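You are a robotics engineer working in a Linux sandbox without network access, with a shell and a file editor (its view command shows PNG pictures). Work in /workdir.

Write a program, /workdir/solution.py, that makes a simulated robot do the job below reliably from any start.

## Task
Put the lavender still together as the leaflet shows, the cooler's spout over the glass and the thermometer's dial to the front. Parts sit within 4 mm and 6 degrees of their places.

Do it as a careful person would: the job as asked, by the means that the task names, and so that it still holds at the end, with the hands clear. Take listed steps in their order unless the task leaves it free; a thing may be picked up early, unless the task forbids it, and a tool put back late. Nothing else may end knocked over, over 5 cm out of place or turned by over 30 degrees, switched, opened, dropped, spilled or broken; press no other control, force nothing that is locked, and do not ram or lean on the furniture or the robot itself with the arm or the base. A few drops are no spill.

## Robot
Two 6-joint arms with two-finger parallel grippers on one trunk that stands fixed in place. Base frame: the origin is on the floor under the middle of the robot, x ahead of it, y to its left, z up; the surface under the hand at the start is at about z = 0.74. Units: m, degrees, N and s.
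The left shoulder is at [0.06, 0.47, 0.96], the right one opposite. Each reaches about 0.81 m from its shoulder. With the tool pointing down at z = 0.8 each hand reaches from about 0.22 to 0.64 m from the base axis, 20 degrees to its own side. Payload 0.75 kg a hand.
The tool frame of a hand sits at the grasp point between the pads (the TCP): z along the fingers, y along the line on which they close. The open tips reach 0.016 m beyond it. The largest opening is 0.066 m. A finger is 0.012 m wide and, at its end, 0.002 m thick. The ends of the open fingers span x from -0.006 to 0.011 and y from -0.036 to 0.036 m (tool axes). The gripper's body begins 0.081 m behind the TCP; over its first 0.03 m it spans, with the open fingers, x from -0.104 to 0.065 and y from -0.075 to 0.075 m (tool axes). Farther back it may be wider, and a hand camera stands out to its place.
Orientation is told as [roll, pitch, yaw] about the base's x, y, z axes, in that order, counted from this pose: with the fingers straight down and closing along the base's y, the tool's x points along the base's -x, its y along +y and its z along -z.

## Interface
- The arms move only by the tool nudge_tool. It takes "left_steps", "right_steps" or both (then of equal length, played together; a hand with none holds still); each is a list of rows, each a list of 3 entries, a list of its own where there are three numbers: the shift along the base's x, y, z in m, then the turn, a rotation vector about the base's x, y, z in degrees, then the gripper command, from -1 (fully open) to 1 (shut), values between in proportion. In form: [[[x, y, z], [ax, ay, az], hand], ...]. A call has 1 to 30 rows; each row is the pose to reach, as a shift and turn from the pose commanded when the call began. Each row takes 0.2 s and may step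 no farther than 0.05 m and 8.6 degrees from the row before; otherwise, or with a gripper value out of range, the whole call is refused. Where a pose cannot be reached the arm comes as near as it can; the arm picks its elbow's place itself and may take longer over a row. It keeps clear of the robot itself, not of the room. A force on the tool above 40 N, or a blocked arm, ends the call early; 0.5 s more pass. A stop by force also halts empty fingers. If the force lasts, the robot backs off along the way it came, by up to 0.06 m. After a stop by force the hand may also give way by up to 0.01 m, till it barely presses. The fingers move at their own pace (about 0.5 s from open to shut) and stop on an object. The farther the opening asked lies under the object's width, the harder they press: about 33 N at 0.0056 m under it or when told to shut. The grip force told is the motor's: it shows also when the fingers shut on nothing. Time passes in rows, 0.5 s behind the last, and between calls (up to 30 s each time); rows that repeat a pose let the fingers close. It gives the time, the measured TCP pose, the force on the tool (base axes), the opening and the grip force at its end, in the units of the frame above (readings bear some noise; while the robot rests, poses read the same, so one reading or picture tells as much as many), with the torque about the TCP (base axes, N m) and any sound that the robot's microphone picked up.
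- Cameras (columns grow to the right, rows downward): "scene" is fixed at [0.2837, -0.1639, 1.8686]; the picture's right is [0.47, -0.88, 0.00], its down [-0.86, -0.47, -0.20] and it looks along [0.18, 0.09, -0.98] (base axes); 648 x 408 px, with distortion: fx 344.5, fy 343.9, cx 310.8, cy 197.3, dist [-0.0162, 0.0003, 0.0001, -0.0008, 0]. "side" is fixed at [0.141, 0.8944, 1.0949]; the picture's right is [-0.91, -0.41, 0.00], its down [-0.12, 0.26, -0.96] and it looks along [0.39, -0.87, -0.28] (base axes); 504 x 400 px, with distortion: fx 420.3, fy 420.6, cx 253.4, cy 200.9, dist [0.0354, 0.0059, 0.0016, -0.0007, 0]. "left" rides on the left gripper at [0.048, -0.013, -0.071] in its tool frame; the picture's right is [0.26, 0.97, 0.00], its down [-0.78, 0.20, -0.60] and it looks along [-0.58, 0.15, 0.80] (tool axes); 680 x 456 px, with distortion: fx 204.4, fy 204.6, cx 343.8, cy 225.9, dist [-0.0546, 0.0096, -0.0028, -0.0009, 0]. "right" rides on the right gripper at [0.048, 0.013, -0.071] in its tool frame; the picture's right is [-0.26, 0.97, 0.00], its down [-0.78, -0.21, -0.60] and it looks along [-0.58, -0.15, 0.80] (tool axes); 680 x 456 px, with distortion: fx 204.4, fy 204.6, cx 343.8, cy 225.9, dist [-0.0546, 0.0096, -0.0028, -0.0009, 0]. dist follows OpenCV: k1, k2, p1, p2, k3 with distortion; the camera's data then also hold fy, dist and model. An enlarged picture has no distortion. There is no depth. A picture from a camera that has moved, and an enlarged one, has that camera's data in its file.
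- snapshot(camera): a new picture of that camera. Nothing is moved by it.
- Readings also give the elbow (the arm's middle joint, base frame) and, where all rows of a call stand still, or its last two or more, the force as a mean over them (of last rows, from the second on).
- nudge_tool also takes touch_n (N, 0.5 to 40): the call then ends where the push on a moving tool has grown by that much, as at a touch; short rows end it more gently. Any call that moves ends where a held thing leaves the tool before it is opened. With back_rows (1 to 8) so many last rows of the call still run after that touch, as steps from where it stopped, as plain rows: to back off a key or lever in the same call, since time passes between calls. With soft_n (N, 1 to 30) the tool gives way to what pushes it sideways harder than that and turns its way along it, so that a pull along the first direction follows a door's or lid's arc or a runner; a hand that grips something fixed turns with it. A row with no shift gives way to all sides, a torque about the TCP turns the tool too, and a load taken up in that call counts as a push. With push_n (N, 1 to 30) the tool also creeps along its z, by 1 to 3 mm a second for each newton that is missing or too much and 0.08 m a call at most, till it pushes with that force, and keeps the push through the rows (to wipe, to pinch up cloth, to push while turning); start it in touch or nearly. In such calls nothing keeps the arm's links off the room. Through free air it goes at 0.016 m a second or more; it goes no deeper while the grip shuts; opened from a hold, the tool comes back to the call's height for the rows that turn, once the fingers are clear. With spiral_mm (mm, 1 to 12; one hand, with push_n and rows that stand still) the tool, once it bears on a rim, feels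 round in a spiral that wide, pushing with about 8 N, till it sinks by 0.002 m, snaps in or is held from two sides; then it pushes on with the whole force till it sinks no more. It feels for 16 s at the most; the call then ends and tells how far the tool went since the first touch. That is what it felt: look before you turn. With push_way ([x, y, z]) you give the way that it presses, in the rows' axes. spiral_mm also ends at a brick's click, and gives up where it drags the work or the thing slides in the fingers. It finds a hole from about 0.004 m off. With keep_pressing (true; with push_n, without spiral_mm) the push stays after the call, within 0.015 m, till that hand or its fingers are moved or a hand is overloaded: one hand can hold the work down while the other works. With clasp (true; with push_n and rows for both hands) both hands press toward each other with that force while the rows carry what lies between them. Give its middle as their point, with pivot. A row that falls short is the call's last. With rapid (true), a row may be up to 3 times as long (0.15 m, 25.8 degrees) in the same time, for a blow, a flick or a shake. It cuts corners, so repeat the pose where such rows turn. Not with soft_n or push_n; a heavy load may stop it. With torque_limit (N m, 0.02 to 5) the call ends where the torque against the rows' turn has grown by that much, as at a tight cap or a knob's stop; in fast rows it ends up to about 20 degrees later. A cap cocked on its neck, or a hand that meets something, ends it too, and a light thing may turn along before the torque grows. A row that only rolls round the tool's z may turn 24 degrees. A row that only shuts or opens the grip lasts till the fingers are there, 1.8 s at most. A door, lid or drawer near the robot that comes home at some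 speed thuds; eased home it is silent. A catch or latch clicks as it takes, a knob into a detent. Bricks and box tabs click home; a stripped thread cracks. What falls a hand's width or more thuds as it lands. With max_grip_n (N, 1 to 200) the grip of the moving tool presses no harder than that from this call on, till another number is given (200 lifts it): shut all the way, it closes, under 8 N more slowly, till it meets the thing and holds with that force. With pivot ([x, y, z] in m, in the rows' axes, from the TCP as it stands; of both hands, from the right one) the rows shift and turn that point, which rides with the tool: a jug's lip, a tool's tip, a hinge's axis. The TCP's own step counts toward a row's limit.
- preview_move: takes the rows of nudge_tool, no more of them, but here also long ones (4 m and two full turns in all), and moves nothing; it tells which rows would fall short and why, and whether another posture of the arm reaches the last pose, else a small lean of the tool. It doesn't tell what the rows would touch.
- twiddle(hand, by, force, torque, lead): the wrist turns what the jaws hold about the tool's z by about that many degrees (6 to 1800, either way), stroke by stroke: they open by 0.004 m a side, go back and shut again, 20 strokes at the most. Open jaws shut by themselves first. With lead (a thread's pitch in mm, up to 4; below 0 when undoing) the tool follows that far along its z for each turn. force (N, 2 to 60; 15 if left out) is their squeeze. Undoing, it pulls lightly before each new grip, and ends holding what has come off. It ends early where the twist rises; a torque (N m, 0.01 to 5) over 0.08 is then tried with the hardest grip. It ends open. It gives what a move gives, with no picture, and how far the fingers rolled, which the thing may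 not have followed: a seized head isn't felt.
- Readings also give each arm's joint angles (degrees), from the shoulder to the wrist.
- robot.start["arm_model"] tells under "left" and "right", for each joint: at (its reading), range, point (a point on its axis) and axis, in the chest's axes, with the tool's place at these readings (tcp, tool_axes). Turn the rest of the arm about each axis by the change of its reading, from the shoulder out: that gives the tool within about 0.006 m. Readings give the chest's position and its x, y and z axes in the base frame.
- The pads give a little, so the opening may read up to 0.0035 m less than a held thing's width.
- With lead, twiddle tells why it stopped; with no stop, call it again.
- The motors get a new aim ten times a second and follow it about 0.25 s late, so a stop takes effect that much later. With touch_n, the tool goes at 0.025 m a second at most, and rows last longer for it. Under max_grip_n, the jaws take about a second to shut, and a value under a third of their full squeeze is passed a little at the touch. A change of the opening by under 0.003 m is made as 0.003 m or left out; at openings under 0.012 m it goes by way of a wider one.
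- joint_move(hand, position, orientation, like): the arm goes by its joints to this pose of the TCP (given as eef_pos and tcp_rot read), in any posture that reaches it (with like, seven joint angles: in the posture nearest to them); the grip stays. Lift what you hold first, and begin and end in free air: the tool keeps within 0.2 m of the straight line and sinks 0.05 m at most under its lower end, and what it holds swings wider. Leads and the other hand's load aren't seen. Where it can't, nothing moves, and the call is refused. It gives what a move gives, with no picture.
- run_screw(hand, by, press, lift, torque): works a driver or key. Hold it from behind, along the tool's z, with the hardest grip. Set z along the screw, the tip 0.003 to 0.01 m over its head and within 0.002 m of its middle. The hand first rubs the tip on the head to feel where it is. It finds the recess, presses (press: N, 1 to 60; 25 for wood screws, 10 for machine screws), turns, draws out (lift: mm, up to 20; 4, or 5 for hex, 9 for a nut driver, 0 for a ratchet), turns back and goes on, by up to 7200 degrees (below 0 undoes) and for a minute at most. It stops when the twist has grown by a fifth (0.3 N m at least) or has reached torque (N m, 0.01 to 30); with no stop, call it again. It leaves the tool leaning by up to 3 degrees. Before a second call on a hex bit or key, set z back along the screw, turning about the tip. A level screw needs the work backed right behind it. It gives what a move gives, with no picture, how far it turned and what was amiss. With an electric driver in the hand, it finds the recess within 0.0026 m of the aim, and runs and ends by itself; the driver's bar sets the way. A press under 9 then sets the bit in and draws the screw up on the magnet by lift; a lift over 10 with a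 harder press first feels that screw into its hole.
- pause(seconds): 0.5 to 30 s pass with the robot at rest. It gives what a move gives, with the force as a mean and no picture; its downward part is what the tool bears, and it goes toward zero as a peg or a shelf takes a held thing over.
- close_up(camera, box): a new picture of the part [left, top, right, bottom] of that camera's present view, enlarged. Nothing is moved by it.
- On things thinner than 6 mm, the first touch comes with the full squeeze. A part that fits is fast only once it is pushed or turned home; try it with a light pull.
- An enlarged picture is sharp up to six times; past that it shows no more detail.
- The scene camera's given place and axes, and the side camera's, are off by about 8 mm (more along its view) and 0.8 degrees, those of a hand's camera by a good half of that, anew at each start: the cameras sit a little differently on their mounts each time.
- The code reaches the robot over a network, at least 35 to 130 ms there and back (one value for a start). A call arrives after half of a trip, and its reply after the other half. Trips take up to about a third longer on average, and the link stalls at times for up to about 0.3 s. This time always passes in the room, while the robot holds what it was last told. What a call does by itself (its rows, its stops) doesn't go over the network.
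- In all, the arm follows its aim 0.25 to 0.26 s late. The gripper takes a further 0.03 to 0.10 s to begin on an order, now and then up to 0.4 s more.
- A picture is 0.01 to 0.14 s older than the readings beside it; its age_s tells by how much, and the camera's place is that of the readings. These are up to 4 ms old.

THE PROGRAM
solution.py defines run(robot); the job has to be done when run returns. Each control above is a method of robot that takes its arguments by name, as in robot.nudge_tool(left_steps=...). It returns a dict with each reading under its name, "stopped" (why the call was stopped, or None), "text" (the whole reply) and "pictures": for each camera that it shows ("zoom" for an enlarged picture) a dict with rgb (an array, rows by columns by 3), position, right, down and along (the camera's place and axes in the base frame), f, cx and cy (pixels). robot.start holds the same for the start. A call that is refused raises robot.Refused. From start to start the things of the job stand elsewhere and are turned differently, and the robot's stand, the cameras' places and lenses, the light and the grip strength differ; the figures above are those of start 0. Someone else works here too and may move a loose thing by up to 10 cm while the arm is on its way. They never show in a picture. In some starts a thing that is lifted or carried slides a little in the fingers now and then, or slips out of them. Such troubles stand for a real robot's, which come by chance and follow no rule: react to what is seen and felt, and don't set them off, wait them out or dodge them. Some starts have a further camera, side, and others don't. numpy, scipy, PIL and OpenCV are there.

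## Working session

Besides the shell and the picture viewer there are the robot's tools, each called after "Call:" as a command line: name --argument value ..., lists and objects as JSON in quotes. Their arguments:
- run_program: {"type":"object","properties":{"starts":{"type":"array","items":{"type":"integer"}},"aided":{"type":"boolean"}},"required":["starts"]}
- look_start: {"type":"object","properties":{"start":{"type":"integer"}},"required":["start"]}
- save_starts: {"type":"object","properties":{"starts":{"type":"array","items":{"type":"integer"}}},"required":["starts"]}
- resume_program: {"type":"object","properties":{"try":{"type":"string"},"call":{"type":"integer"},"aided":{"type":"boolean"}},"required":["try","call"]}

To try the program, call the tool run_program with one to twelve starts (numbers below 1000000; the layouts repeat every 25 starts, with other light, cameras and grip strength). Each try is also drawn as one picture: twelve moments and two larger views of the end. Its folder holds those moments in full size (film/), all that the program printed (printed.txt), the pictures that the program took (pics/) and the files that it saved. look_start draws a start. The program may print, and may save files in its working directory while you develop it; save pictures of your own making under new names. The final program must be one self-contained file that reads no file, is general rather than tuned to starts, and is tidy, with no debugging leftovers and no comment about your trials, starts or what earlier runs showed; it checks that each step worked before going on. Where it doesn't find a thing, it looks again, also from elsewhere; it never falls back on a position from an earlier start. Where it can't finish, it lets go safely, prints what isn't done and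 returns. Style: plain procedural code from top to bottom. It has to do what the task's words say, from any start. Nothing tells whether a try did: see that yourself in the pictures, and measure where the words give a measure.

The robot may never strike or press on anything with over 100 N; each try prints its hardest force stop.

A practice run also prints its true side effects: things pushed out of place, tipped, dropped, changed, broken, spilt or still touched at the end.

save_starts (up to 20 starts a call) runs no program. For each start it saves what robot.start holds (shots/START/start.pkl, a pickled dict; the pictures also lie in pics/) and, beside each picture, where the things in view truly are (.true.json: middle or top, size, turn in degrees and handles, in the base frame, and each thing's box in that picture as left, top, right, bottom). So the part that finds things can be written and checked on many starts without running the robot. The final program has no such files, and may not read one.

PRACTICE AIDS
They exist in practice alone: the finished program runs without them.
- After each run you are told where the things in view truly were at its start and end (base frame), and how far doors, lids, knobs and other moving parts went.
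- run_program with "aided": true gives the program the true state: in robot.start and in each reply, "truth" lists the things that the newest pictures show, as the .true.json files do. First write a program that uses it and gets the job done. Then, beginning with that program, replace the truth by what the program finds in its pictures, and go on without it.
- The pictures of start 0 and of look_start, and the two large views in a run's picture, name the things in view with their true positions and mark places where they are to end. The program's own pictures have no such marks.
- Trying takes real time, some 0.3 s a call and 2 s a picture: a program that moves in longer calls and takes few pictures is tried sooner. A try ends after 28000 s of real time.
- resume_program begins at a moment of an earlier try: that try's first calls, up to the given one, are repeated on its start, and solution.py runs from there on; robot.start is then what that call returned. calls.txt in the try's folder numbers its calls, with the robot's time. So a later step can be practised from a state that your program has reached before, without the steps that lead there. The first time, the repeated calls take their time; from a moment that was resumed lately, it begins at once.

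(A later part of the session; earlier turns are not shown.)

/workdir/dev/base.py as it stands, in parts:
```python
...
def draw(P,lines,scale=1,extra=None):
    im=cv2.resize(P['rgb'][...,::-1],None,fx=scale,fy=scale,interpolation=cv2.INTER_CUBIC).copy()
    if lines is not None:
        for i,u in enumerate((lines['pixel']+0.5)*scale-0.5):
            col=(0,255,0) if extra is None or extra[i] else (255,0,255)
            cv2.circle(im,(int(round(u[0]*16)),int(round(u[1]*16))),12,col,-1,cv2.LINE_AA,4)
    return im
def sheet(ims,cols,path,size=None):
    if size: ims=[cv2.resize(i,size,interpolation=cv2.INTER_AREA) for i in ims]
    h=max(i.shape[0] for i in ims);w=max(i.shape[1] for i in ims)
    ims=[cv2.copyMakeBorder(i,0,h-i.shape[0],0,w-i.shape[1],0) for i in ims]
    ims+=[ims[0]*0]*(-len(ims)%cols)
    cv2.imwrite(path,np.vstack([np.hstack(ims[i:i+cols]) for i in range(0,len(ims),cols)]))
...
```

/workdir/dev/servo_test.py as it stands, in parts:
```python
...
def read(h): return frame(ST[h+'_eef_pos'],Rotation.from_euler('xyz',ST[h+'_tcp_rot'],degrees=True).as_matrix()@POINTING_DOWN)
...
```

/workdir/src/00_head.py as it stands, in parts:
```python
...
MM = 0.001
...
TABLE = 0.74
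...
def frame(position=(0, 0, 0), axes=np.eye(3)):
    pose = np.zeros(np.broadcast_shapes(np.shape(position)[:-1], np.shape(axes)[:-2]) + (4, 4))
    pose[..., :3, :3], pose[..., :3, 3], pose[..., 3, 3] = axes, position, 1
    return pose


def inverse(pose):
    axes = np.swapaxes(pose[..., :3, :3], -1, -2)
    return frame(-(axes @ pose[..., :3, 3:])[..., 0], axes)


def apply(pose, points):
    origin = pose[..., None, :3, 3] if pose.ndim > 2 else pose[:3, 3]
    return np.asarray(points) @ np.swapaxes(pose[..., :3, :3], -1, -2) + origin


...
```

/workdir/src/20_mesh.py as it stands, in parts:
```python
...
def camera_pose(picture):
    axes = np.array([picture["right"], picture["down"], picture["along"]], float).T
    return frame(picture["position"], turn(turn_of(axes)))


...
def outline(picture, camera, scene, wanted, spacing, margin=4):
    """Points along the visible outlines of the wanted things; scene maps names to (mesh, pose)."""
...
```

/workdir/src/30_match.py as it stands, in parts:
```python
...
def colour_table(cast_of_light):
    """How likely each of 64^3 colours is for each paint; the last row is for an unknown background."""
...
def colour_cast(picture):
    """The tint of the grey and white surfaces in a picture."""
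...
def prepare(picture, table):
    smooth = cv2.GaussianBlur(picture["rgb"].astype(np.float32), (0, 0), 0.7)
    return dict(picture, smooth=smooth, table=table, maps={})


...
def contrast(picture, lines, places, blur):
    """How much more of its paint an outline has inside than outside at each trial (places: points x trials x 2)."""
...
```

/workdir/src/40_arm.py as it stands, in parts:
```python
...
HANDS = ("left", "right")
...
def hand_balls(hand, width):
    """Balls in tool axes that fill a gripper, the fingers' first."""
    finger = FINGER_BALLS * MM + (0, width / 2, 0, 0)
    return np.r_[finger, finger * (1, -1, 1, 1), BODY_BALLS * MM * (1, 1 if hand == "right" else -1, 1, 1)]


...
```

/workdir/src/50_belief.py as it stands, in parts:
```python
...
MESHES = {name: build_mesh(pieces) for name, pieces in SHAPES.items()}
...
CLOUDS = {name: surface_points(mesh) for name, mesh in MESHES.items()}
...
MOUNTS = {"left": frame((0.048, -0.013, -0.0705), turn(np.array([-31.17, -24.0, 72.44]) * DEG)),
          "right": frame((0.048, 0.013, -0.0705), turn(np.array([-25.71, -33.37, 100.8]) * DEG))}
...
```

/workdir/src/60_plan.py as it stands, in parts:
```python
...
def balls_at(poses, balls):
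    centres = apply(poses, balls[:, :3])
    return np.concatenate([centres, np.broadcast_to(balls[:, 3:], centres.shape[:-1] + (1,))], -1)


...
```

View /tmp/m110.png

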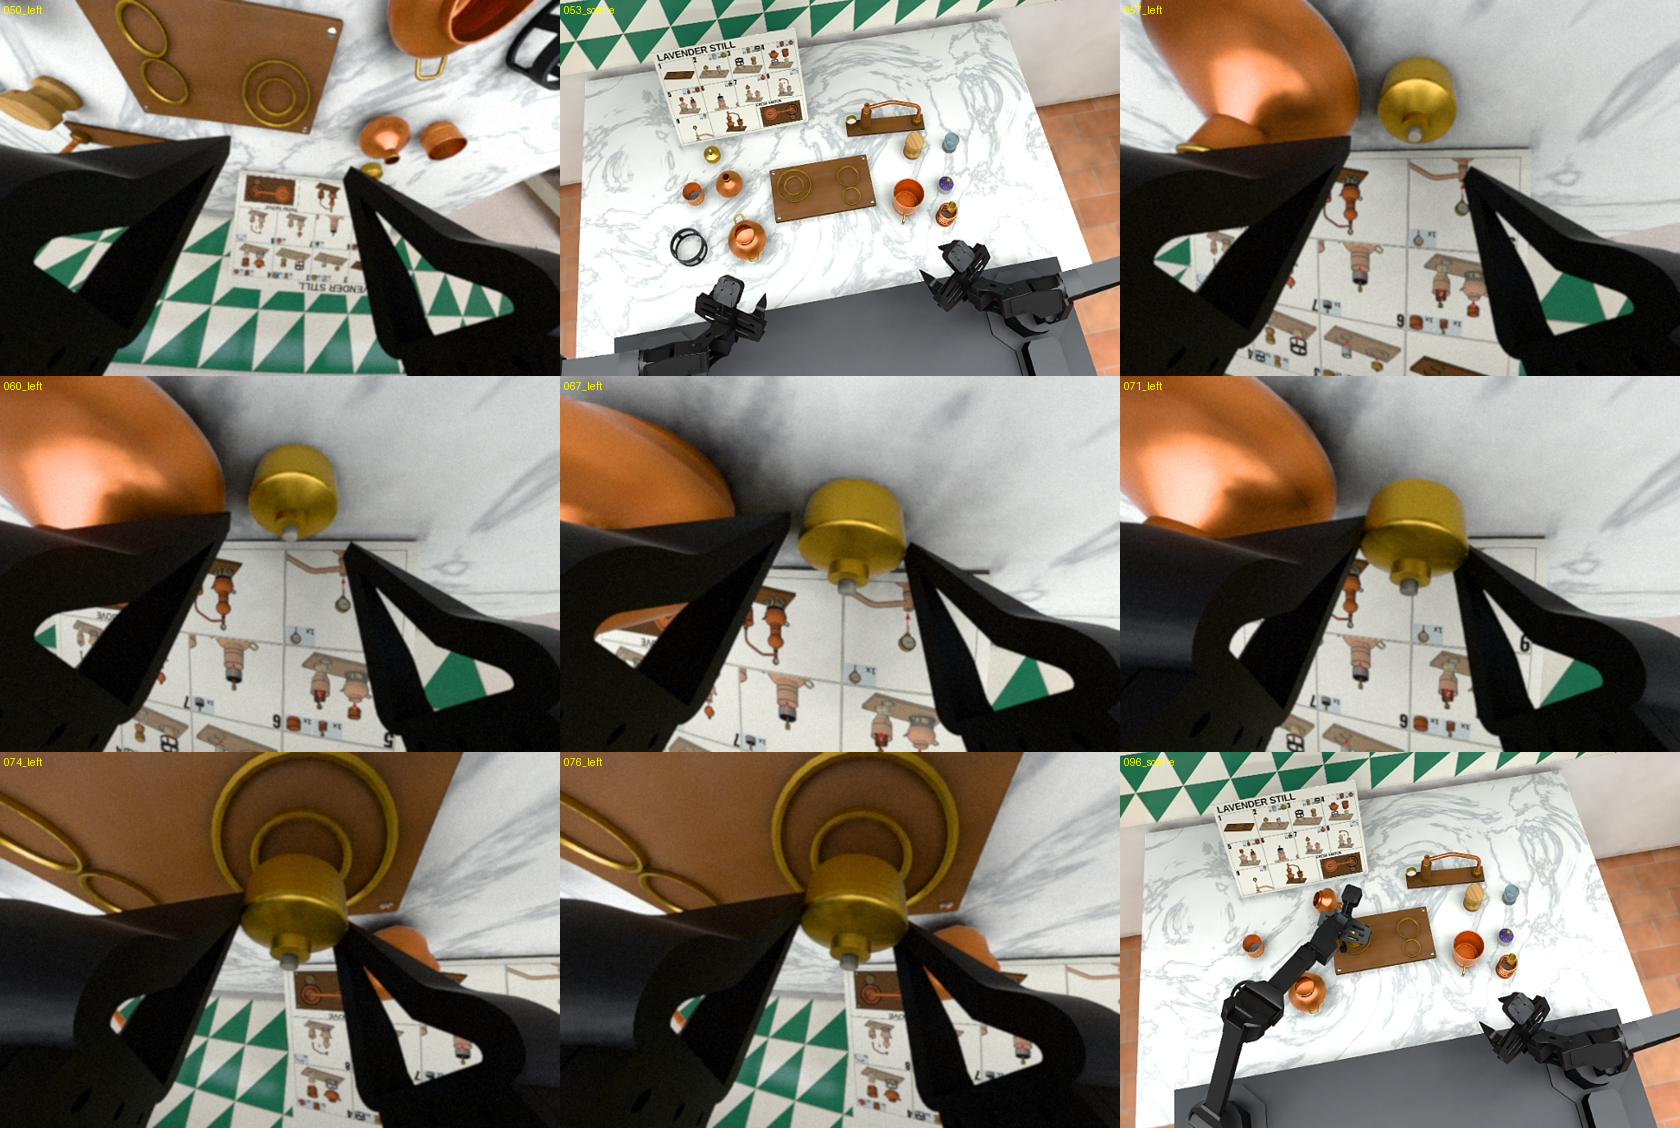

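```bash
cd /workdir && cat dev/hooks.py && cat dev/fake.py && cat runs/031_start110/pics/004_zoom.json | head -50
```

```text
# ======== dev hooks
import time as _time, pickle as _pickle, builtins as _bi
_LOG=open('log.txt','w')
def _p(*a,**k): _bi.print(*a,file=_LOG,flush=True)
np.set_printoptions(suppress=True, precision=1, linewidth=200)
_TN={'spirit burner':'burner','stove ring':'stove','still pot':'pot','still column':'column','lavender sieve':'sieve','onion dome':'dome','catch glass':'glass','cooler pedestal':'pedestal','cooler bucket':'bucket','cooling coil':'coil','swan neck pipe':'pipe','dial thermometer':'dial','pipe rest':'rest'}
_D={'calls':0,'pics':0,'truth':{},'looks':[],'job':None,'t0':_time.time(),'servo':[],'reply':None}
class _Robot:
    def __init__(s,r): s._r=r;s.start=r.start;s.Refused=r.Refused
    def __getattr__(s,k):
        f=getattr(s._r,k)
        def g(**a):
            r=f(**a);_D['calls']+=1
            if r.get('pictures'): _D['pics']+=1
            elif 't' in r: _D['reply']=r
            for t in r.get('truth') or []: _D['truth'][_TN.get(t['name'],t['name'])]=dict(t,call=_D['calls'])
            if r.get('stopped'): _p('   STOPPED',k,r['stopped'],'|',r['text'][:80].replace('\n',' '))
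            return r
        return g
def _wrap(name,after=None,before=None):
    f=globals()[name]
    def g(*a,**k):
        s=before(*a,**k) if before else None
        r=f(*a,**k)
        if after: after(r,s,*a,**k)
        return r
    globals()[name]=g
def _head(tag):
    def b(job,*a,**k):
        _D['job']=job
        _p('[%d %.0fs] %s'%(_D['calls'],_time.time()-_D['t0'],tag),*[x for x in a if isinstance(x,str)])
        if tag=='take':
            n,x=a;f=lambda t:'az%d t%d r%d'%(np.arctan2(t[1,2],t[0,2])/DEG,np.arccos(-t[2,2])/DEG,np.arcsin(t[2,1])/DEG)
            _p('   plan',x.hand,'%.1f'%x.cost,f(x.start.pose@x.grasp),'->',f(x.goal.pose@x.grasp),x.goal.support,x.goal.pose[:3,3]/MM)
        if tag in('take','put'): _D['name']=a[0]
    return b
def _vs_truth(job,n):
    t=_D['truth'].get(n);p=pose_of(job['belief'],n)
    s='%s at %s tilt %.1f yaw %.0f'%(n,(p[:3,3]-(0,0,TABLE))/MM,np.arccos(min(1,p[2,2]))/DEG,yaw_of(p)/DEG)
    if t and t['call']==_D['calls']:
        c=apply(p,np.array({'bucket':(-10.5,0,42.5),'pipe':(0,-85,80),'dial':(0,0,48.4),'rest':(0,-67.5,50)}.get(n,(0,0,CLOUDS[n][:,2].max()/2/MM)))*MM)
        s+=' | est-true %s foot %.0f tilt %s yaw %s'%((c-t['centre'])/MM,(t['foot_top_z'][0]-TABLE)/MM,t['tilt'],t['yaw']+90)
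    return s
def _look_b(job,camera,*a,**k): return job['belief']
_fitted=fitted
def fitted(*a):
    r=_fitted(*a);_D['fits']=(_D.get('fits',[])+[r[1]])[-2:];return r
def _look_a(P,b0,job,camera,*a,**k):
    n=_D.get('name');b=job['belief'];P['number']=_D['pics']
    s='   look%d %s '%(_D['pics'],camera)+' '.join('%s%d:%d'%(m[:3],v[0],v[1]*100) for m,v in _D['fits'][-1].items())
    if camera in HANDS: s+=' | tool %s'%((pose_of(b,camera+' tool')-pose_of(b0,camera+' tool'))[:3,3]/MM)
    _p(s)
    _D['looks'].append([_D['pics'],{k:v for k,v in P.items() if k not in('rgb','smooth','table','maps')},dict(b0,cov=b0['cov'].astype('f')),dict(b,cov=None),dict(job['held']),n,dict(_D['truth'])])
def _refind_a(r,b0,job,pictures,n,slack):
    b=job['belief'];near,far=[fit_of(f,with_load(b,n)) for f in _D['fits']]
    s='     refind%s %d near %.2f far %.2f%s'%('' if r else ' FAILED',_D['fits'][0].get(n,(0,))[0],near,far,' FAR' if far>near+UNLIKELY else '')
    if n in job['held'].values():
        d=b['value'][n]@inverse(b0['value'][n]);s+=' inhand %s %s'%((apply(d,PAD)-PAD)/MM,turn_of(d[:3,:3])/DEG)
    _p(s+'\n       '+_vs_truth(job,n))
    for l in _D['looks'][-len(pictures):]: l[3]=dict(b,cov=None)
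def _settle_b(job,hand,goal,points,*a,**k): return _D['calls'],miss_of(job,hand,goal,points)
def _settle_a(r,s,job,hand,goal,points,*a,**k):
    m=miss_of(job,hand,goal,points)
    _p('   settle %d: %.1f,%.1f -> %.1f,%.1f'%(_D['calls']-s[0],s[1][0]/MM,s[1][1]/MM,m[0]/MM,m[1]/MM),'' if r else 'FAIL','trim',np.round(job['trim'][hand]/DEG,2).tolist())
def _glide_a(r,s,job,hand,goal,*a,**k):
    _p('   glide miss',(pose_of(job['belief'],hand+' tool')-goal)[:3,3]/MM,'F',_D['reply'][hand+'_contact_force'])
def _play_a(r,s,job,hand,commands,**k):
    _D['servo'].append((hand,job['held'][hand],np.array(commands)[-4:],job['belief']['joints'][hand],_D['reply'][hand+'_contact_force'],_D['calls']))
def _open_a(r,s,job,hand,o,**k): _p('   opening %.1f -> %.1f force %s'%(o/MM,job['belief']['width'][hand]/MM,_D['reply'][hand+'_gripper_force']))
def _find_a(r,s,job,n,*a,**k): _p('   find',n,r,_vs_truth(job,n) if r else '')
for _n in ('take_stock','get_to_know','take','put','free_hands','set_down','search_with_hands','go_to_see','resting_places','forget','set_aside','look_over'): _wrap(_n,before=_head(_n))
_wrap('look',_look_a,_look_b);_wrap('refind',_refind_a,_look_b);_wrap('settle',_settle_a,_settle_b);_wrap('glide',_glide_a);_wrap('set_opening',_open_a);_wrap('play',_play_a);_wrap('find',_find_a)
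_wrap('look_over',lambda r,s,job:_p('   look_over',' '.join('%s%d:%d'%(m[:3],v[0],v[1]*100) for m,v in _D['fits'][-1].items())));_wrap('read_turn',lambda r,s,job,n:_p('   read_turn',_vs_truth(job,n)));_wrap('lower',lambda r,s,*a:_p('   lower',r));_wrap('is_seated',lambda r,s,job,n:_p('   seated',n,r,(inverse(seat_of(job,n).pose)@pose_of(job['belief'],n))[:3,3]/MM))
class Mishap(Exception):
    def __init__(s,m): super().__init__(m);_p('   MISHAP',_D['calls'],m)
_run=run
def run(robot):
    try: _run(_Robot(robot))
    except Exception:
        import traceback;_p(traceback.format_exc());print(traceback.format_exc()[-400:])
    print('END',_D['calls'],'calls',_D['pics'],'pics %.0fs cpu %.0fs'%(_time.time()-_D['t0'],_time.process_time()))
    _pickle.dump({'looks':_D['looks'],'servo':_D['servo'],'tints':{c:colour_cast(p) for c,p in robot.start['pictures'].items()}},open('log.pkl','wb'))
exec(open('/workdir/dev/base.py').read())
class Fake:
    def __init__(s,D): s.D=D;s.n=0
    def snapshot(s,camera): s.n+=1;return {'pictures':{camera:s.D['full'][camera]}}
    def close_up(s,camera,box):
        s.n+=1;F=s.D['full'][camera];h,w=F['rgb'].shape[:2]
        cs=np.array([[box[0],box[1]],[box[2],box[3]],[box[0],box[3]],[box[2],box[1]]],float)[:,None]
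        K=np.array([[F['f'],0,F['cx']],[0,F['fy'],F['cy']],[0,0,1]]);u=cv2.undistortPoints(cs,K,np.array(F['dist'],float))[:,0]
        lo,hi=u.min(0),u.max(0);f=min(w/(hi[0]-lo[0]),h/(hi[1]-lo[1]));c=np.array([w,h])/2-f*(lo+hi)/2
        X=np.stack(list(np.meshgrid((np.arange(w)-c[0])/f,(np.arange(h)-c[1])/f))+[np.ones((h,w))],-1)
        out=np.zeros((h,w,3),np.uint8)
        for T in [F]+sorted(s.D['tiles'][camera],key=lambda T:T['f']):
            U=project(T,X).astype('f');m=inside(T,U,1)
            if m.any():
                src=T['rgb'] if T['f']<1.3*f else cv2.GaussianBlur(T['rgb'],(0,0),0.35*T['f']/f)
                out[m]=cv2.remap(src,U[...,0],U[...,1],cv2.INTER_CUBIC)[m]
        P={k:F[k] for k in('position','right','down','along')}
        return {'pictures':{'zoom':dict(P,rgb=out,f=f,cx=c[0],cy=c[1])}}
def fake_job(path):
    D=pickle.load(open(path+'/data.pkl','rb'));T=true_poses(D['truth']);T['board']=frame([.5124,0,TABLE]);T['dial']=T['rest']@ON_REST['dial']
    job={"robot":Fake(D),"lenses":D['start'],"colours":{},"belief":D['belief'],"leaflet":0.7,"held":dict.fromkeys(HANDS),"on rest":list(ON_REST),"touched":set(),"done":[],"opening":dict.fromkeys(HANDS,FULL_OPENING)}
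    return job,T
def errors(job,T):
    b=job['belief'];out=[]
    P={n:pose_of(b,n) for n in things_in(b)};off=np.median([P[n][:2,3]-T[n][:2,3] for n in P],0)
    for n in T:
        if n not in P: out.append(n+':MISSING');continue
        d=np.linalg.norm(P[n][:2,3]-T[n][:2,3]-off)/MM;y=0 if n in ROUND else wrap(yaw_of(P[n])-yaw_of(T[n]),2*np.pi/ALIKE_TURNS.get(n,1))/DEG
        if d>12 or abs(y)>4: out.append('%s:%.0fmm,%.0fdeg'%(n,d,y))
    return ' '.join(out)
{"position": [-0.0589, 0.0628, 2.1304], "right": [-0.1613, -0.9869, 0.0], "down": [-0.9094, 0.1486, -0.3885], "along": [0.3834, -0.0627, -0.9215], "f": 2090.0, "cx": 360.8, "cy": 179.9, "age_s": 0.134}
```

```bash
cd /workdir && python3 -c "
from PIL import Image, ImageDraw
import glob,os
d='runs/031_start110/pics/'
names=sorted(os.path.basename(p)[:-4] for p in glob.glob(d+'0[012]*_zoom.png'))
W,H=300,189
im=Image.new('RGB',(W*5,H*5))
for k,n in enumerate(names):
    p=Image.open(d+n+'.png').convert('RGB').resize((W,H)); ImageDraw.Draw(p).text((4,4),n,fill=(255,0,0)); im.paste(p,(k%5*W,k//5*H))
im.save('/tmp/m110b.png')"
```

```text
(no output)
```

View /tmp/m110b.png

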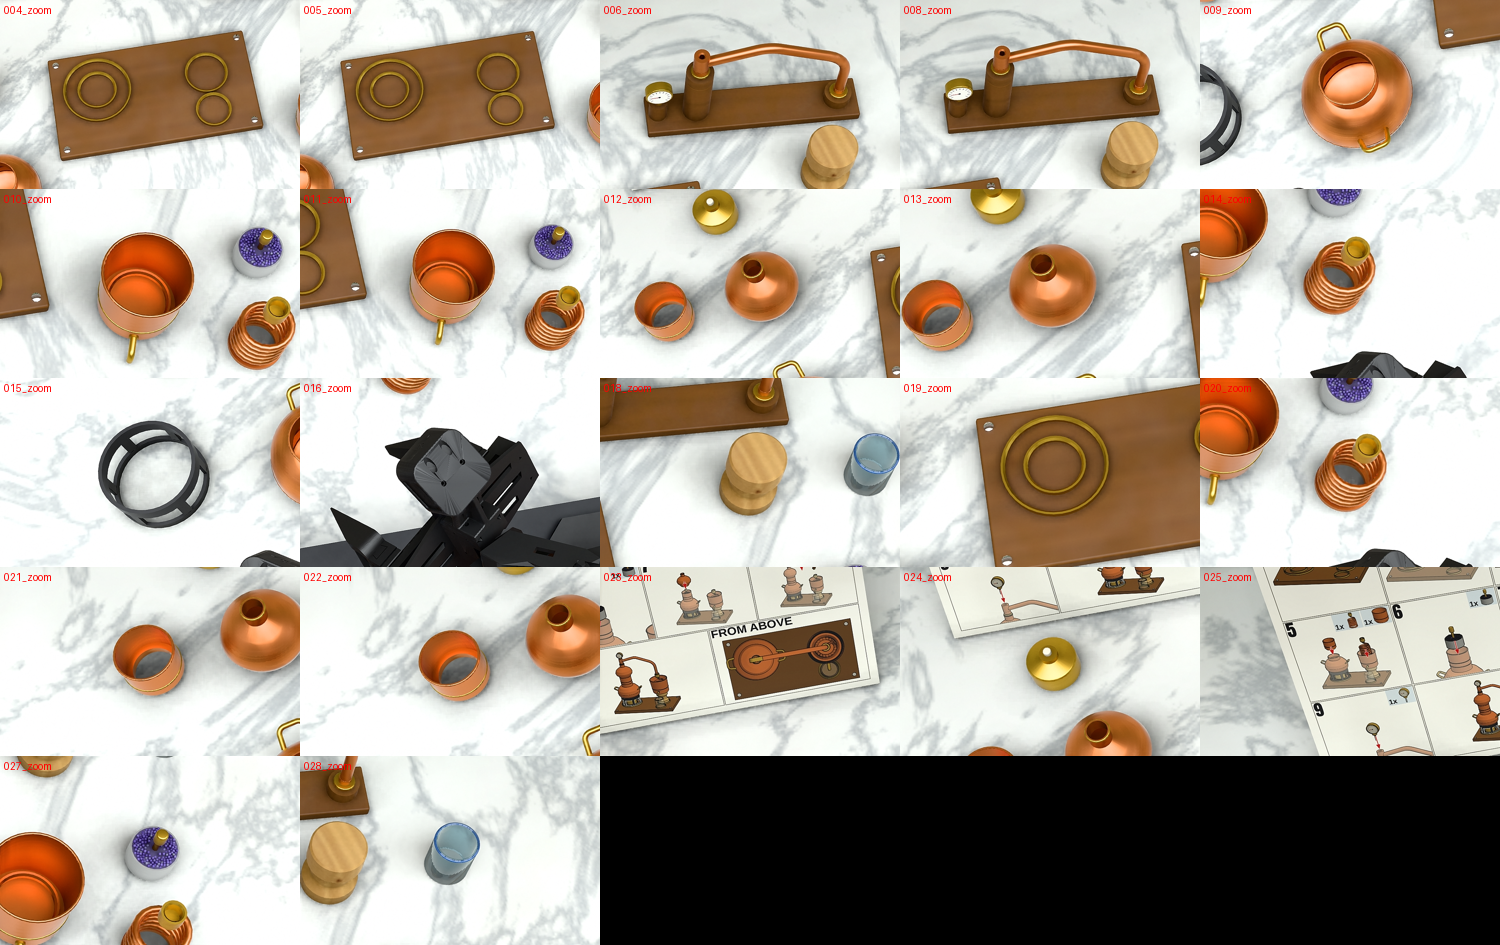

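```bash
cd /workdir && cat dev/base.py | head -30; for n in 050_left 057_left 060_left 067_left 071_left 074_left; do cat runs/031_start110/pics/$n.json; echo; done
```

```text
import os;os.environ["OPENBLAS_NUM_THREADS"]="1"
import pickle,glob,json,time,sys
for f in sorted(glob.glob('/workdir/src/[0-8]*.py')): exec(compile(open(f).read().replace('["scene camera"]','["scene camera","side camera"]' if os.environ.get('OLD') else '["scene camera"]'),f,'exec'))
np.set_printoptions(suppress=True, precision=2, linewidth=200)
TN={'spirit burner':'burner','stove ring':'stove','still pot':'pot','still column':'column','lavender sieve':'sieve','onion dome':'dome','catch glass':'glass','cooler pedestal':'pedestal','cooler bucket':'bucket','cooling coil':'coil','swan neck pipe':'pipe','dial thermometer':'dial'}
def true_poses(truth):
    out={}
    for n,t in truth.items():
        if n not in TN: continue
        k=TN[n];R=about('z',(t['yaw']+90)*DEG)
        off={'bucket':(10.5,0,0),'pipe':(0,85,0)}.get(k,(0,0,0))
        p=np.array(t['centre'])+R@np.array(off)*MM;p[2]=TABLE
        out[k]=frame(p,R)
    if 'pipe' in out: out['rest']=out['pipe'].copy()
    return out
def draw(P,lines,scale=1,extra=None):
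    im=cv2.resize(P['rgb'][...,::-1],None,fx=scale,fy=scale,interpolation=cv2.INTER_CUBIC).copy()
    if lines is not None:
        for i,u in enumerate((lines['pixel']+0.5)*scale-0.5):
            col=(0,255,0) if extra is None or extra[i] else (255,0,255)
            cv2.circle(im,(int(round(u[0]*16)),int(round(u[1]*16))),12,col,-1,cv2.LINE_AA,4)
    return im
def sheet(ims,cols,path,size=None):
    if size: ims=[cv2.resize(i,size,interpolation=cv2.INTER_AREA) for i in ims]
    h=max(i.shape[0] for i in ims);w=max(i.shape[1] for i in ims)
    ims=[cv2.copyMakeBorder(i,0,h-i.shape[0],0,w-i.shape[1],0) for i in ims]
    ims+=[ims[0]*0]*(-len(ims)%cols)
    cv2.imwrite(path,np.vstack([np.hstack(ims[i:i+cols]) for i in range(0,len(ims),cols)]))
R0=np.diag([-1.,1,-1])
def read_tool(st,h): return frame(st[h+'_eef_pos'],Rotation.from_euler('xyz',st[h+'_tcp_rot'],degrees=True).as_matrix()@R0)
{"position": [0.38, 0.0994, 1.0197], "right": [-0.0686, 0.9938, -0.0869], "down": [0.5539, 0.1103, 0.8252], "along": [0.8298, 0.0085, -0.5582], "f": 204.4, "cx": 343.8, "cy": 225.9, "fy": 204.6, "dist": [-0.0546, 0.0096, -0.0028, -0.0009, 0], "model": "radial", "age_s": 0.122}
{"position": [0.601, 0.3475, 0.8574], "right": [0.1531, 0.9825, -0.1065], "down": [0.4632, 0.0239, 0.8859], "along": [0.8729, -0.185, -0.4514], "f": 204.4, "cx": 343.8, "cy": 225.9, "fy": 204.6, "dist": [-0.0546, 0.0096, -0.0028, -0.0009, 0], "model": "radial", "age_s": 0.114}
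{"position": [0.6042, 0.3484, 0.8376], "right": [0.1509, 0.983, -0.1046], "down": [0.4623, 0.0233, 0.8864], "along": [0.8739, -0.1821, -0.4508], "f": 204.4, "cx": 343.8, "cy": 225.9, "fy": 204.6, "dist": [-0.0546, 0.0096, -0.0028, -0.0009, 0], "model": "radial", "age_s": 0.134}
{"position": [0.6057, 0.3469, 0.8085], "right": [0.1518, 0.9828, -0.1051], "down": [0.4692, 0.022, 0.8828], "along": [0.87, -0.1833, -0.4578], "f": 204.4, "cx": 343.8, "cy": 225.9, "fy": 204.6, "dist": [-0.0546, 0.0096, -0.0028, -0.0009, 0], "model": "radial", "age_s": 0.109}
{"position": [0.6054, 0.3444, 0.8407], "right": [0.1655, 0.9797, -0.1136], "down": [0.4699, 0.023, 0.8824], "along": [0.8671, -0.1994, -0.4565], "f": 204.4, "cx": 343.8, "cy": 225.9, "fy": 204.6, "dist": [-0.0546, 0.0096, -0.0028, -0.0009, 0], "model": "radial", "age_s": 0.117}
{"position": [0.4601, 0.112, 0.8542], "right": [0.3293, 0.9369, -0.1177], "down": [0.4747, -0.0565, 0.8783], "along": [0.8162, -0.3451, -0.4634], "f": 204.4, "cx": 343.8, "cy": 225.9, "fy": 204.6, "dist": [-0.0546, 0.0096, -0.0028, -0.0009, 0], "model": "radial", "age_s": 0.113}
```

```bash
cd /workdir && cat > dev/dbg110.py <<'E'
exec(open('/workdir/dev/base.py').read())
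d='/workdir/runs/031_start110/pics/'
def load(n):
    P=json.load(open(d+n+'.json'));P['rgb']=cv2.imread(d+n+'.png')[...,::-1].copy();return P
tab=colour_table(colour_cast(load('000_left')))
ims=[]
for n in ['057_left','060_left','067_left','071_left']:
    P=prepare(load(n),tab);cam=camera_pose(P)
    # shift camera so that the burner fits
    def score(name,pose,cam):
        L=outline(P,cam,{name:(MESHES[name],pose)},[name],4.0)
        if L is None or len(L['pixel'])<30: return -1,None
        return contrast(P,L,L['pixel'][:,None],3.0)[0]*min(1,len(L['pixel'])/100),L
    best=max(((score('dome',frame((x,y,TABLE)),cam)[0],x,y) for x in np.arange(.55,.70,.004) for y in np.arange(.2,.33,.004)))
    bb=max(((score('burner',frame((x,y,TABLE)),cam)[0],x,y) for x in np.arange(.65,.70,.003) for y in np.arange(.31,.36,.003)))
    tool=cam@inverse(MOUNTS['left'])
    print(n,'dome',np.round(best,3).tolist(),'burner',np.round(bb,3).tolist(),'tool',tool[:3,3].round(3).tolist(),'z',tool[:3,2],'x',tool[:3,0])
    for nm,pos in (('start',(.562,.28)),('fit',best[1:])):
        pts=apply(frame((*pos,TABLE)),CLOUDS['dome']);B=balls_at(tool,hand_balls('left',.066))
        g=cKDTree(pts).query(B[:,:3])[0]-B[:,3];print('   gap',nm,(g.min()/MM).round(1),g.argmin())
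    ims.append(draw(P,score('dome',frame((*best[1:],TABLE)),cam)[1]))
sheet(ims,2,'/tmp/d110.png')
E
python3 dev/dbg110.py
```

```text
057_left dome [0.197, 0.642, 0.264] burner [0.444, 0.68, 0.334] tool [0.675, 0.332, 0.816] z [ 0.42 -0.16 -0.89] x [-0.82  0.34 -0.45]
   gap start 48.0 25
   gap fit 9.5 15
060_left dome [0.208, 0.622, 0.256] burner [0.399, 0.677, 0.334] tool [0.679, 0.333, 0.797] z [ 0.43 -0.16 -0.89] x [-0.82  0.34 -0.45]
   gap start 40.7 25
   gap fit 15.7 19
067_left dome [0.268, 0.59, 0.308] burner [0.381, 0.677, 0.334] tool [0.68, 0.331, 0.767] z [ 0.42 -0.16 -0.89] x [-0.83  0.34 -0.45]
   gap start 23.4 25
   gap fit -0.8 25
071_left dome [0.194, 0.634, 0.248] burner [0.176, 0.698, 0.322] tool [0.679, 0.327, 0.799] z [ 0.42 -0.17 -0.89] x [-0.82  0.35 -0.45]
   gap start 42.5 25
   gap fit 14.3 19
```

View /tmp/d110.png

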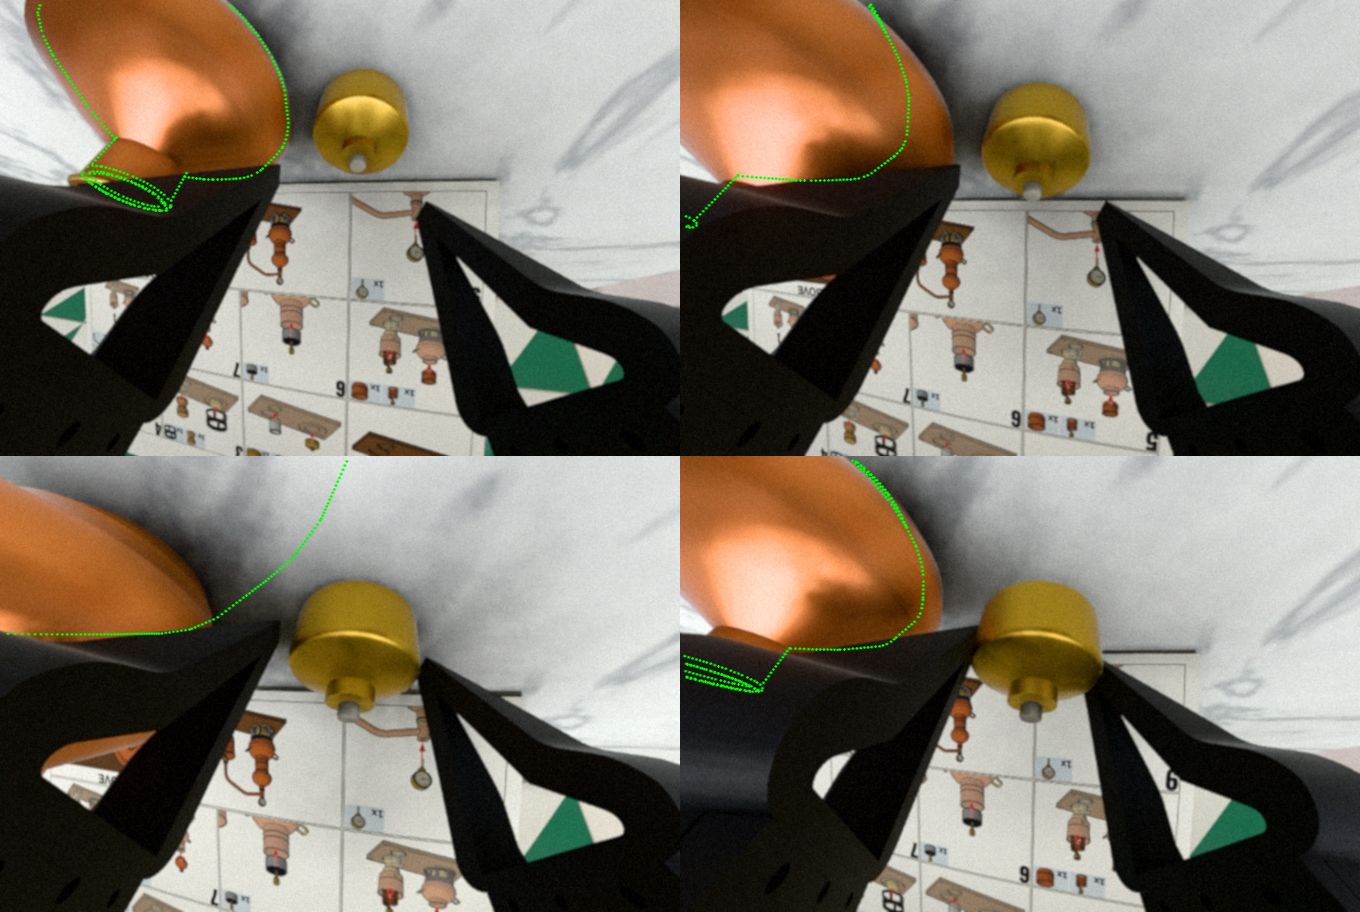

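```bash
cd /workdir && cat > dev/movers.py <<'E'
import os;os.environ['OLD']='1'
exec(open('/workdir/dev/base.py').read())
for f in sorted(glob.glob('/workdir/runs/0[12][0-9]_start*/log.pkl')):
    try: L=pickle.load(open(f,'rb'))['looks']
    except Exception as e: continue
    if not L or len(L[0])<7: continue
    last={};touched=set();ev=[]
    for l in L:
        num,P,b0,b,held,target,truth=l[:7]
        touched|={h for h in held.values() if h}
        if 'rest' in touched: touched|={'dial'}
        for n,t in truth.items():
            c=np.array(t['centre'])
            if n in last and n not in touched and np.linalg.norm(c-last[n])>0.008:
                hand=P['camera'] if P['camera'] in HANDS else None
                tool=np.array(P['position'])
                ev.append('%s%s(target %s) %s->%s d%.0f tilt %s cam %s'%('' if n==target else '** ',n,target,last[n][:2].round(2),c[:2].round(2),np.linalg.norm(c-last[n])/MM,t['tilt'],P['camera']))
            last[n]=c
    print(f.split('/')[-2],len(L),'; '.join(ev))
E
python3 dev/movers.py 2>&1 | cut -c1-260
```

```text
014_start0 18 
015_start0 99 
015_start11 1 
015_start3 84 
016_start0 133 
016_start11 4 
016_start3 140 
016_start5 155 bucket(target bucket) [ 0.41 -0.25]->[ 0.37 -0.32] d77 tilt 0 cam right
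017_start1 182 pot(target pot) [0.4  0.23]->[0.4  0.29] d68 tilt 0 cam left
017_start22 85 
017_start3 178 
017_start8 167 coil(target coil) [ 0.36 -0.38]->[ 0.34 -0.29] d90 tilt 90 cam right
020_start26 194 burner(target burner) [0.68 0.41]->[0.65 0.42] d24 tilt 0 cam left
020_start27 304 
020_start28 187 ** dome(target column) [0.58 0.26]->[0.55 0.22] d56 tilt 0 cam left
020_start29 145 
020_start31 174 coil(target coil) [ 0.36 -0.34]->[ 0.3  -0.32] d57 tilt 0 cam right
020_start32 173 
020_start34 161 pot(target pot) [0.44 0.23]->[0.43 0.28] d53 tilt 0 cam left
020_start35 161 
020_start37 145 
020_start38 118 
020_start43 147 
020_start47 377 
022_start27 236 bucket(target bucket) [ 0.51 -0.25]->[ 0.6  -0.22] d95 tilt 0 cam right
022_start31 215 
022_start38 217 stove(target stove) [0.34 0.42]->[0.35 0.48] d65 tilt 0 cam left
022_start47 207 
023_start30 219 
023_start33 207 
023_start39 207 
023_start40 231 pedestal(target pedestal) [ 0.63 -0.36]->[ 0.61 -0.46] d93 tilt 0 cam right
023_start41 211 
023_start42 233 
023_start44 207 
023_start45 207 
023_start46 207 
023_start48 207 
023_start49 215 
023_start61 216 
027_start62 239 column(target column) [0.51 0.42]->[0.48 0.38] d58 tilt 0 cam left; column(target column) [0.48 0.37]->[0.51 0.38] d34 tilt 0 cam left
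027_start63 229 
027_start64 244 
027_start65 263 
027_start66 291 
027_start67 238 
027_start68 721 
027_start69 267 
027_start70 303 
027_start71 315 
027_start72 225 
027_start73 269 glass(target glass) [ 0.48 -0.34]->[ 0.53 -0.26] d95 tilt 0 cam right
028_start74 314 
028_start75 327 
028_start76 379 
028_start77 332 
028_start78 252 
028_start79 362 
028_start80 22 
028_start81 371 
028_start82 356 glass(target glass) [ 0.64 -0.44]->[ 0.61 -0.51] d71 tilt 0 cam right
028_start83 207 
028_start84 306 
028_start85 344 
029_start86 494 ** pot(target stove) [0.4  0.26]->[0.48 0.25] d82 tilt 0 cam left
029_start87 307 
029_start88 327 pot(target pot) [0.45 0.25]->[0.52 0.26] d69 tilt 0 cam left; ** sieve(target coil) [ 0.58 -0.41]->[ 0.6  -0.42] d26 tilt 0 cam left
029_start89 286 stove(target stove) [0.4  0.44]->[0.44 0.38] d67 tilt 0 cam left
```

```bash
cd /workdir && cat > dev/movers2.py <<'E'
import os;os.environ['OLD']='1'
exec(open('/workdir/dev/base.py').read())
for r,n in (('020_start28','dome'),('029_start86','pot'),('020_start26','burner'),('027_start62','column'),('022_start38','stove')):
    L=pickle.load(open('/workdir/runs/%s/log.pkl'%r,'rb'))['looks'];last=None
    for k,l in enumerate(L):
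        t=l[6].get(n)
        if t is None: continue
        c=np.array(t['centre'])
        if last is not None and np.linalg.norm(c-last)>0.008:
            print(r,n,last,c,'call',t['call'])
            for m in L[max(k-3,0):k+2]: print('    ',m[0],m[1]['camera'],np.array(m[1]['position']),m[4],m[5],m[6][n]['call'],m[6][n]['centre'])
            break
        last=c
E
python3 dev/movers2.py; grep -n "take column" -B6 -A12 runs/020_start28/log.txt | cut -c1-170 | head -40
```

```text
020_start28 dome [0.58 0.26 0.78] [0.55 0.22 0.78] call 203
     88 right [ 0.45 -0.12  0.96] {'left': None, 'right': 'bucket'} bucket 193 [0.581, 0.263, 0.783]
     89 right [ 0.45 -0.12  0.95] {'left': None, 'right': 'bucket'} bucket 195 [0.581, 0.263, 0.783]
     90 right [ 0.45 -0.12  1.  ] {'left': None, 'right': None} bucket 198 [0.581, 0.263, 0.783]
     92 left [0.5  0.45 0.87] {'left': None, 'right': None} column 203 [0.549, 0.217, 0.783]
     93 left [0.5  0.45 0.85] {'left': None, 'right': None} column 205 [0.549, 0.217, 0.783]
029_start86 pot [0.4  0.26 0.78] [0.48 0.25 0.78] call 110
     59 left [0.09 0.25 1.07] {'left': None, 'right': 'glass'} glass 101 [0.404, 0.263, 0.784]
     60 right [ 0.41 -0.11  0.9 ] {'left': None, 'right': None} glass 104 [0.404, 0.263, 0.784]
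     61 left [0.09 0.25 1.07] {'left': None, 'right': None} glass 105 [0.404, 0.263, 0.784]
     63 left [0.44 0.48 0.9 ] {'left': None, 'right': None} stove 110 [0.485, 0.248, 0.784]
     64 left [0.44 0.48 0.88] {'left': None, 'right': None} stove 113 [0.485, 0.248, 0.784]
020_start26 burner [0.68 0.41 0.76] [0.65 0.42 0.76] call 67
     33 left [0.61 0.41 0.86] {'left': None, 'right': None} burner 47 [0.675, 0.41, 0.761]
     34 left [0.61 0.41 0.84] {'left': None, 'right': None} burner 49 [0.675, 0.41, 0.761]
     35 left [0.61 0.41 0.81] {'left': None, 'right': None} burner 51 [0.675, 0.41, 0.761]
     42 left [0.5  0.41 0.96] {'left': None, 'right': None} burner 67 [0.654, 0.421, 0.761]
     47 left [0.59 0.42 0.87] {'left': None, 'right': None} burner 75 [0.654, 0.421, 0.761]
027_start62 column [0.51 0.42 0.77] [0.48 0.38 0.77] call 300
     149 left [0.09 0.25 1.07] {'left': None, 'right': None} bucket 295 [0.51, 0.425, 0.765]
     150 right [ 0.09 -0.25  1.07] {'left': None, 'right': None} bucket 296 [0.51, 0.425, 0.765]
     151 scene [ 0.6  -0.02  1.89] {'left': None, 'right': None} bucket 297 [0.51, 0.425, 0.765]
     153 left [0.46 0.48 0.87] {'left': None, 'right': None} column 300 [0.477, 0.377, 0.765]
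     154 left [0.46 0.48 0.87] {'left': None, 'right': None} column 301 [0.477, 0.377, 0.765]
022_start38 stove [0.34 0.41 0.77] [0.35 0.48 0.77] call 109
     59 left [0.09 0.25 1.07] {'left': None, 'right': 'glass'} glass 100 [0.343, 0.415, 0.769]
     60 right [ 0.41 -0.11  0.9 ] {'left': None, 'right': None} glass 103 [0.343, 0.415, 0.769]
     61 left [0.09 0.25 1.07] {'left': None, 'right': None} glass 104 [0.343, 0.415, 0.769]
     63 left [0.35 0.49 0.9 ] {'left': None, 'right': None} stove 109 [0.347, 0.48, 0.769]
     64 left [0.35 0.49 0.9 ] {'left': None, 'right': None} stove 110 [0.347, 0.48, 0.769]
259-   glide miss [ 0.3  0.7 -1.6] F [0.9, 0.2, -2.2]
260-   look90 right boa170:73 res111:88 bur2:45 gla79:65 sto43:44 ped13:72 pot36:77 pip44:82 dia37:68 buc167:59 | tool [-0.1 -0.2  0. ]
261-       bucket at [534.1 -83.   85.7] tilt 0.1 yaw 0 | est-true [2.5 1.  1.2] foot 85 tilt 0 yaw 0.0
262-   seated bucket True [1.  1.1 0.7]
263-[198 592s] take_stock
264-   seated column False [  17.5  306.  -146.2]
265:[199 595s] take column
266-   plan left 0.8 az-59 t24 r0 -> az-49 t25 r0 pot [532.2  85.7 886. ]
267-   opening 66.0 -> 66.0 force 0.1
268-   look92 left boa7:27 res16:85 sto1:85 pot10:71 dom68:5 pip24:81 dia11:50 col152:75 | tool [ 0.1  0.1 -0.3]
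269-       column at [547.9 391.9  -0. ] tilt 0.0 yaw 0 | est-true [-1.1  1.9 -0. ] foot 0 tilt 0 yaw -12.0
270-   glide miss [0.1 0.3 0.6] F [-2.1, 0.3, -1.5]
271-   settle 0: 0.3,0.6 -> 0.3,0.6  trim [0.0, 0.0, 0.0, 0.0, 0.0, 0.0]
272-   look93 left boa5:18 res13:86 sto3:85 pot12:81 dom68:6 pip26:76 dia10:62 col158:75 | tool [ 0.1 -0.  -0.2]
273-       column at [548.  391.9  -0. ] tilt 0.0 yaw 0 | est-true [-1.   1.9 -0. ] foot 0 tilt 0 yaw -12.0
274-   glide miss [-0.5  0.8 -0.4] F [-4.3, 0.5, -0.4]
275-   settle 0: 1.0,-0.4 -> 1.0,-0.4  trim [0.0, 0.0, 0.0, 0.0, 0.0, 0.0]
276-   look94 left boa2:27 res9:54 sto4:71 pot13:50 dom64:11 pip17:78 dia9:49 col152:75 | tool [ 0.  -0.   0.2]
277-       column at [548.  392.1  -0. ] tilt 0.0 yaw 0 | est-true [-1.   2.1 -0. ] foot 0 tilt 0 yaw -12.0
```

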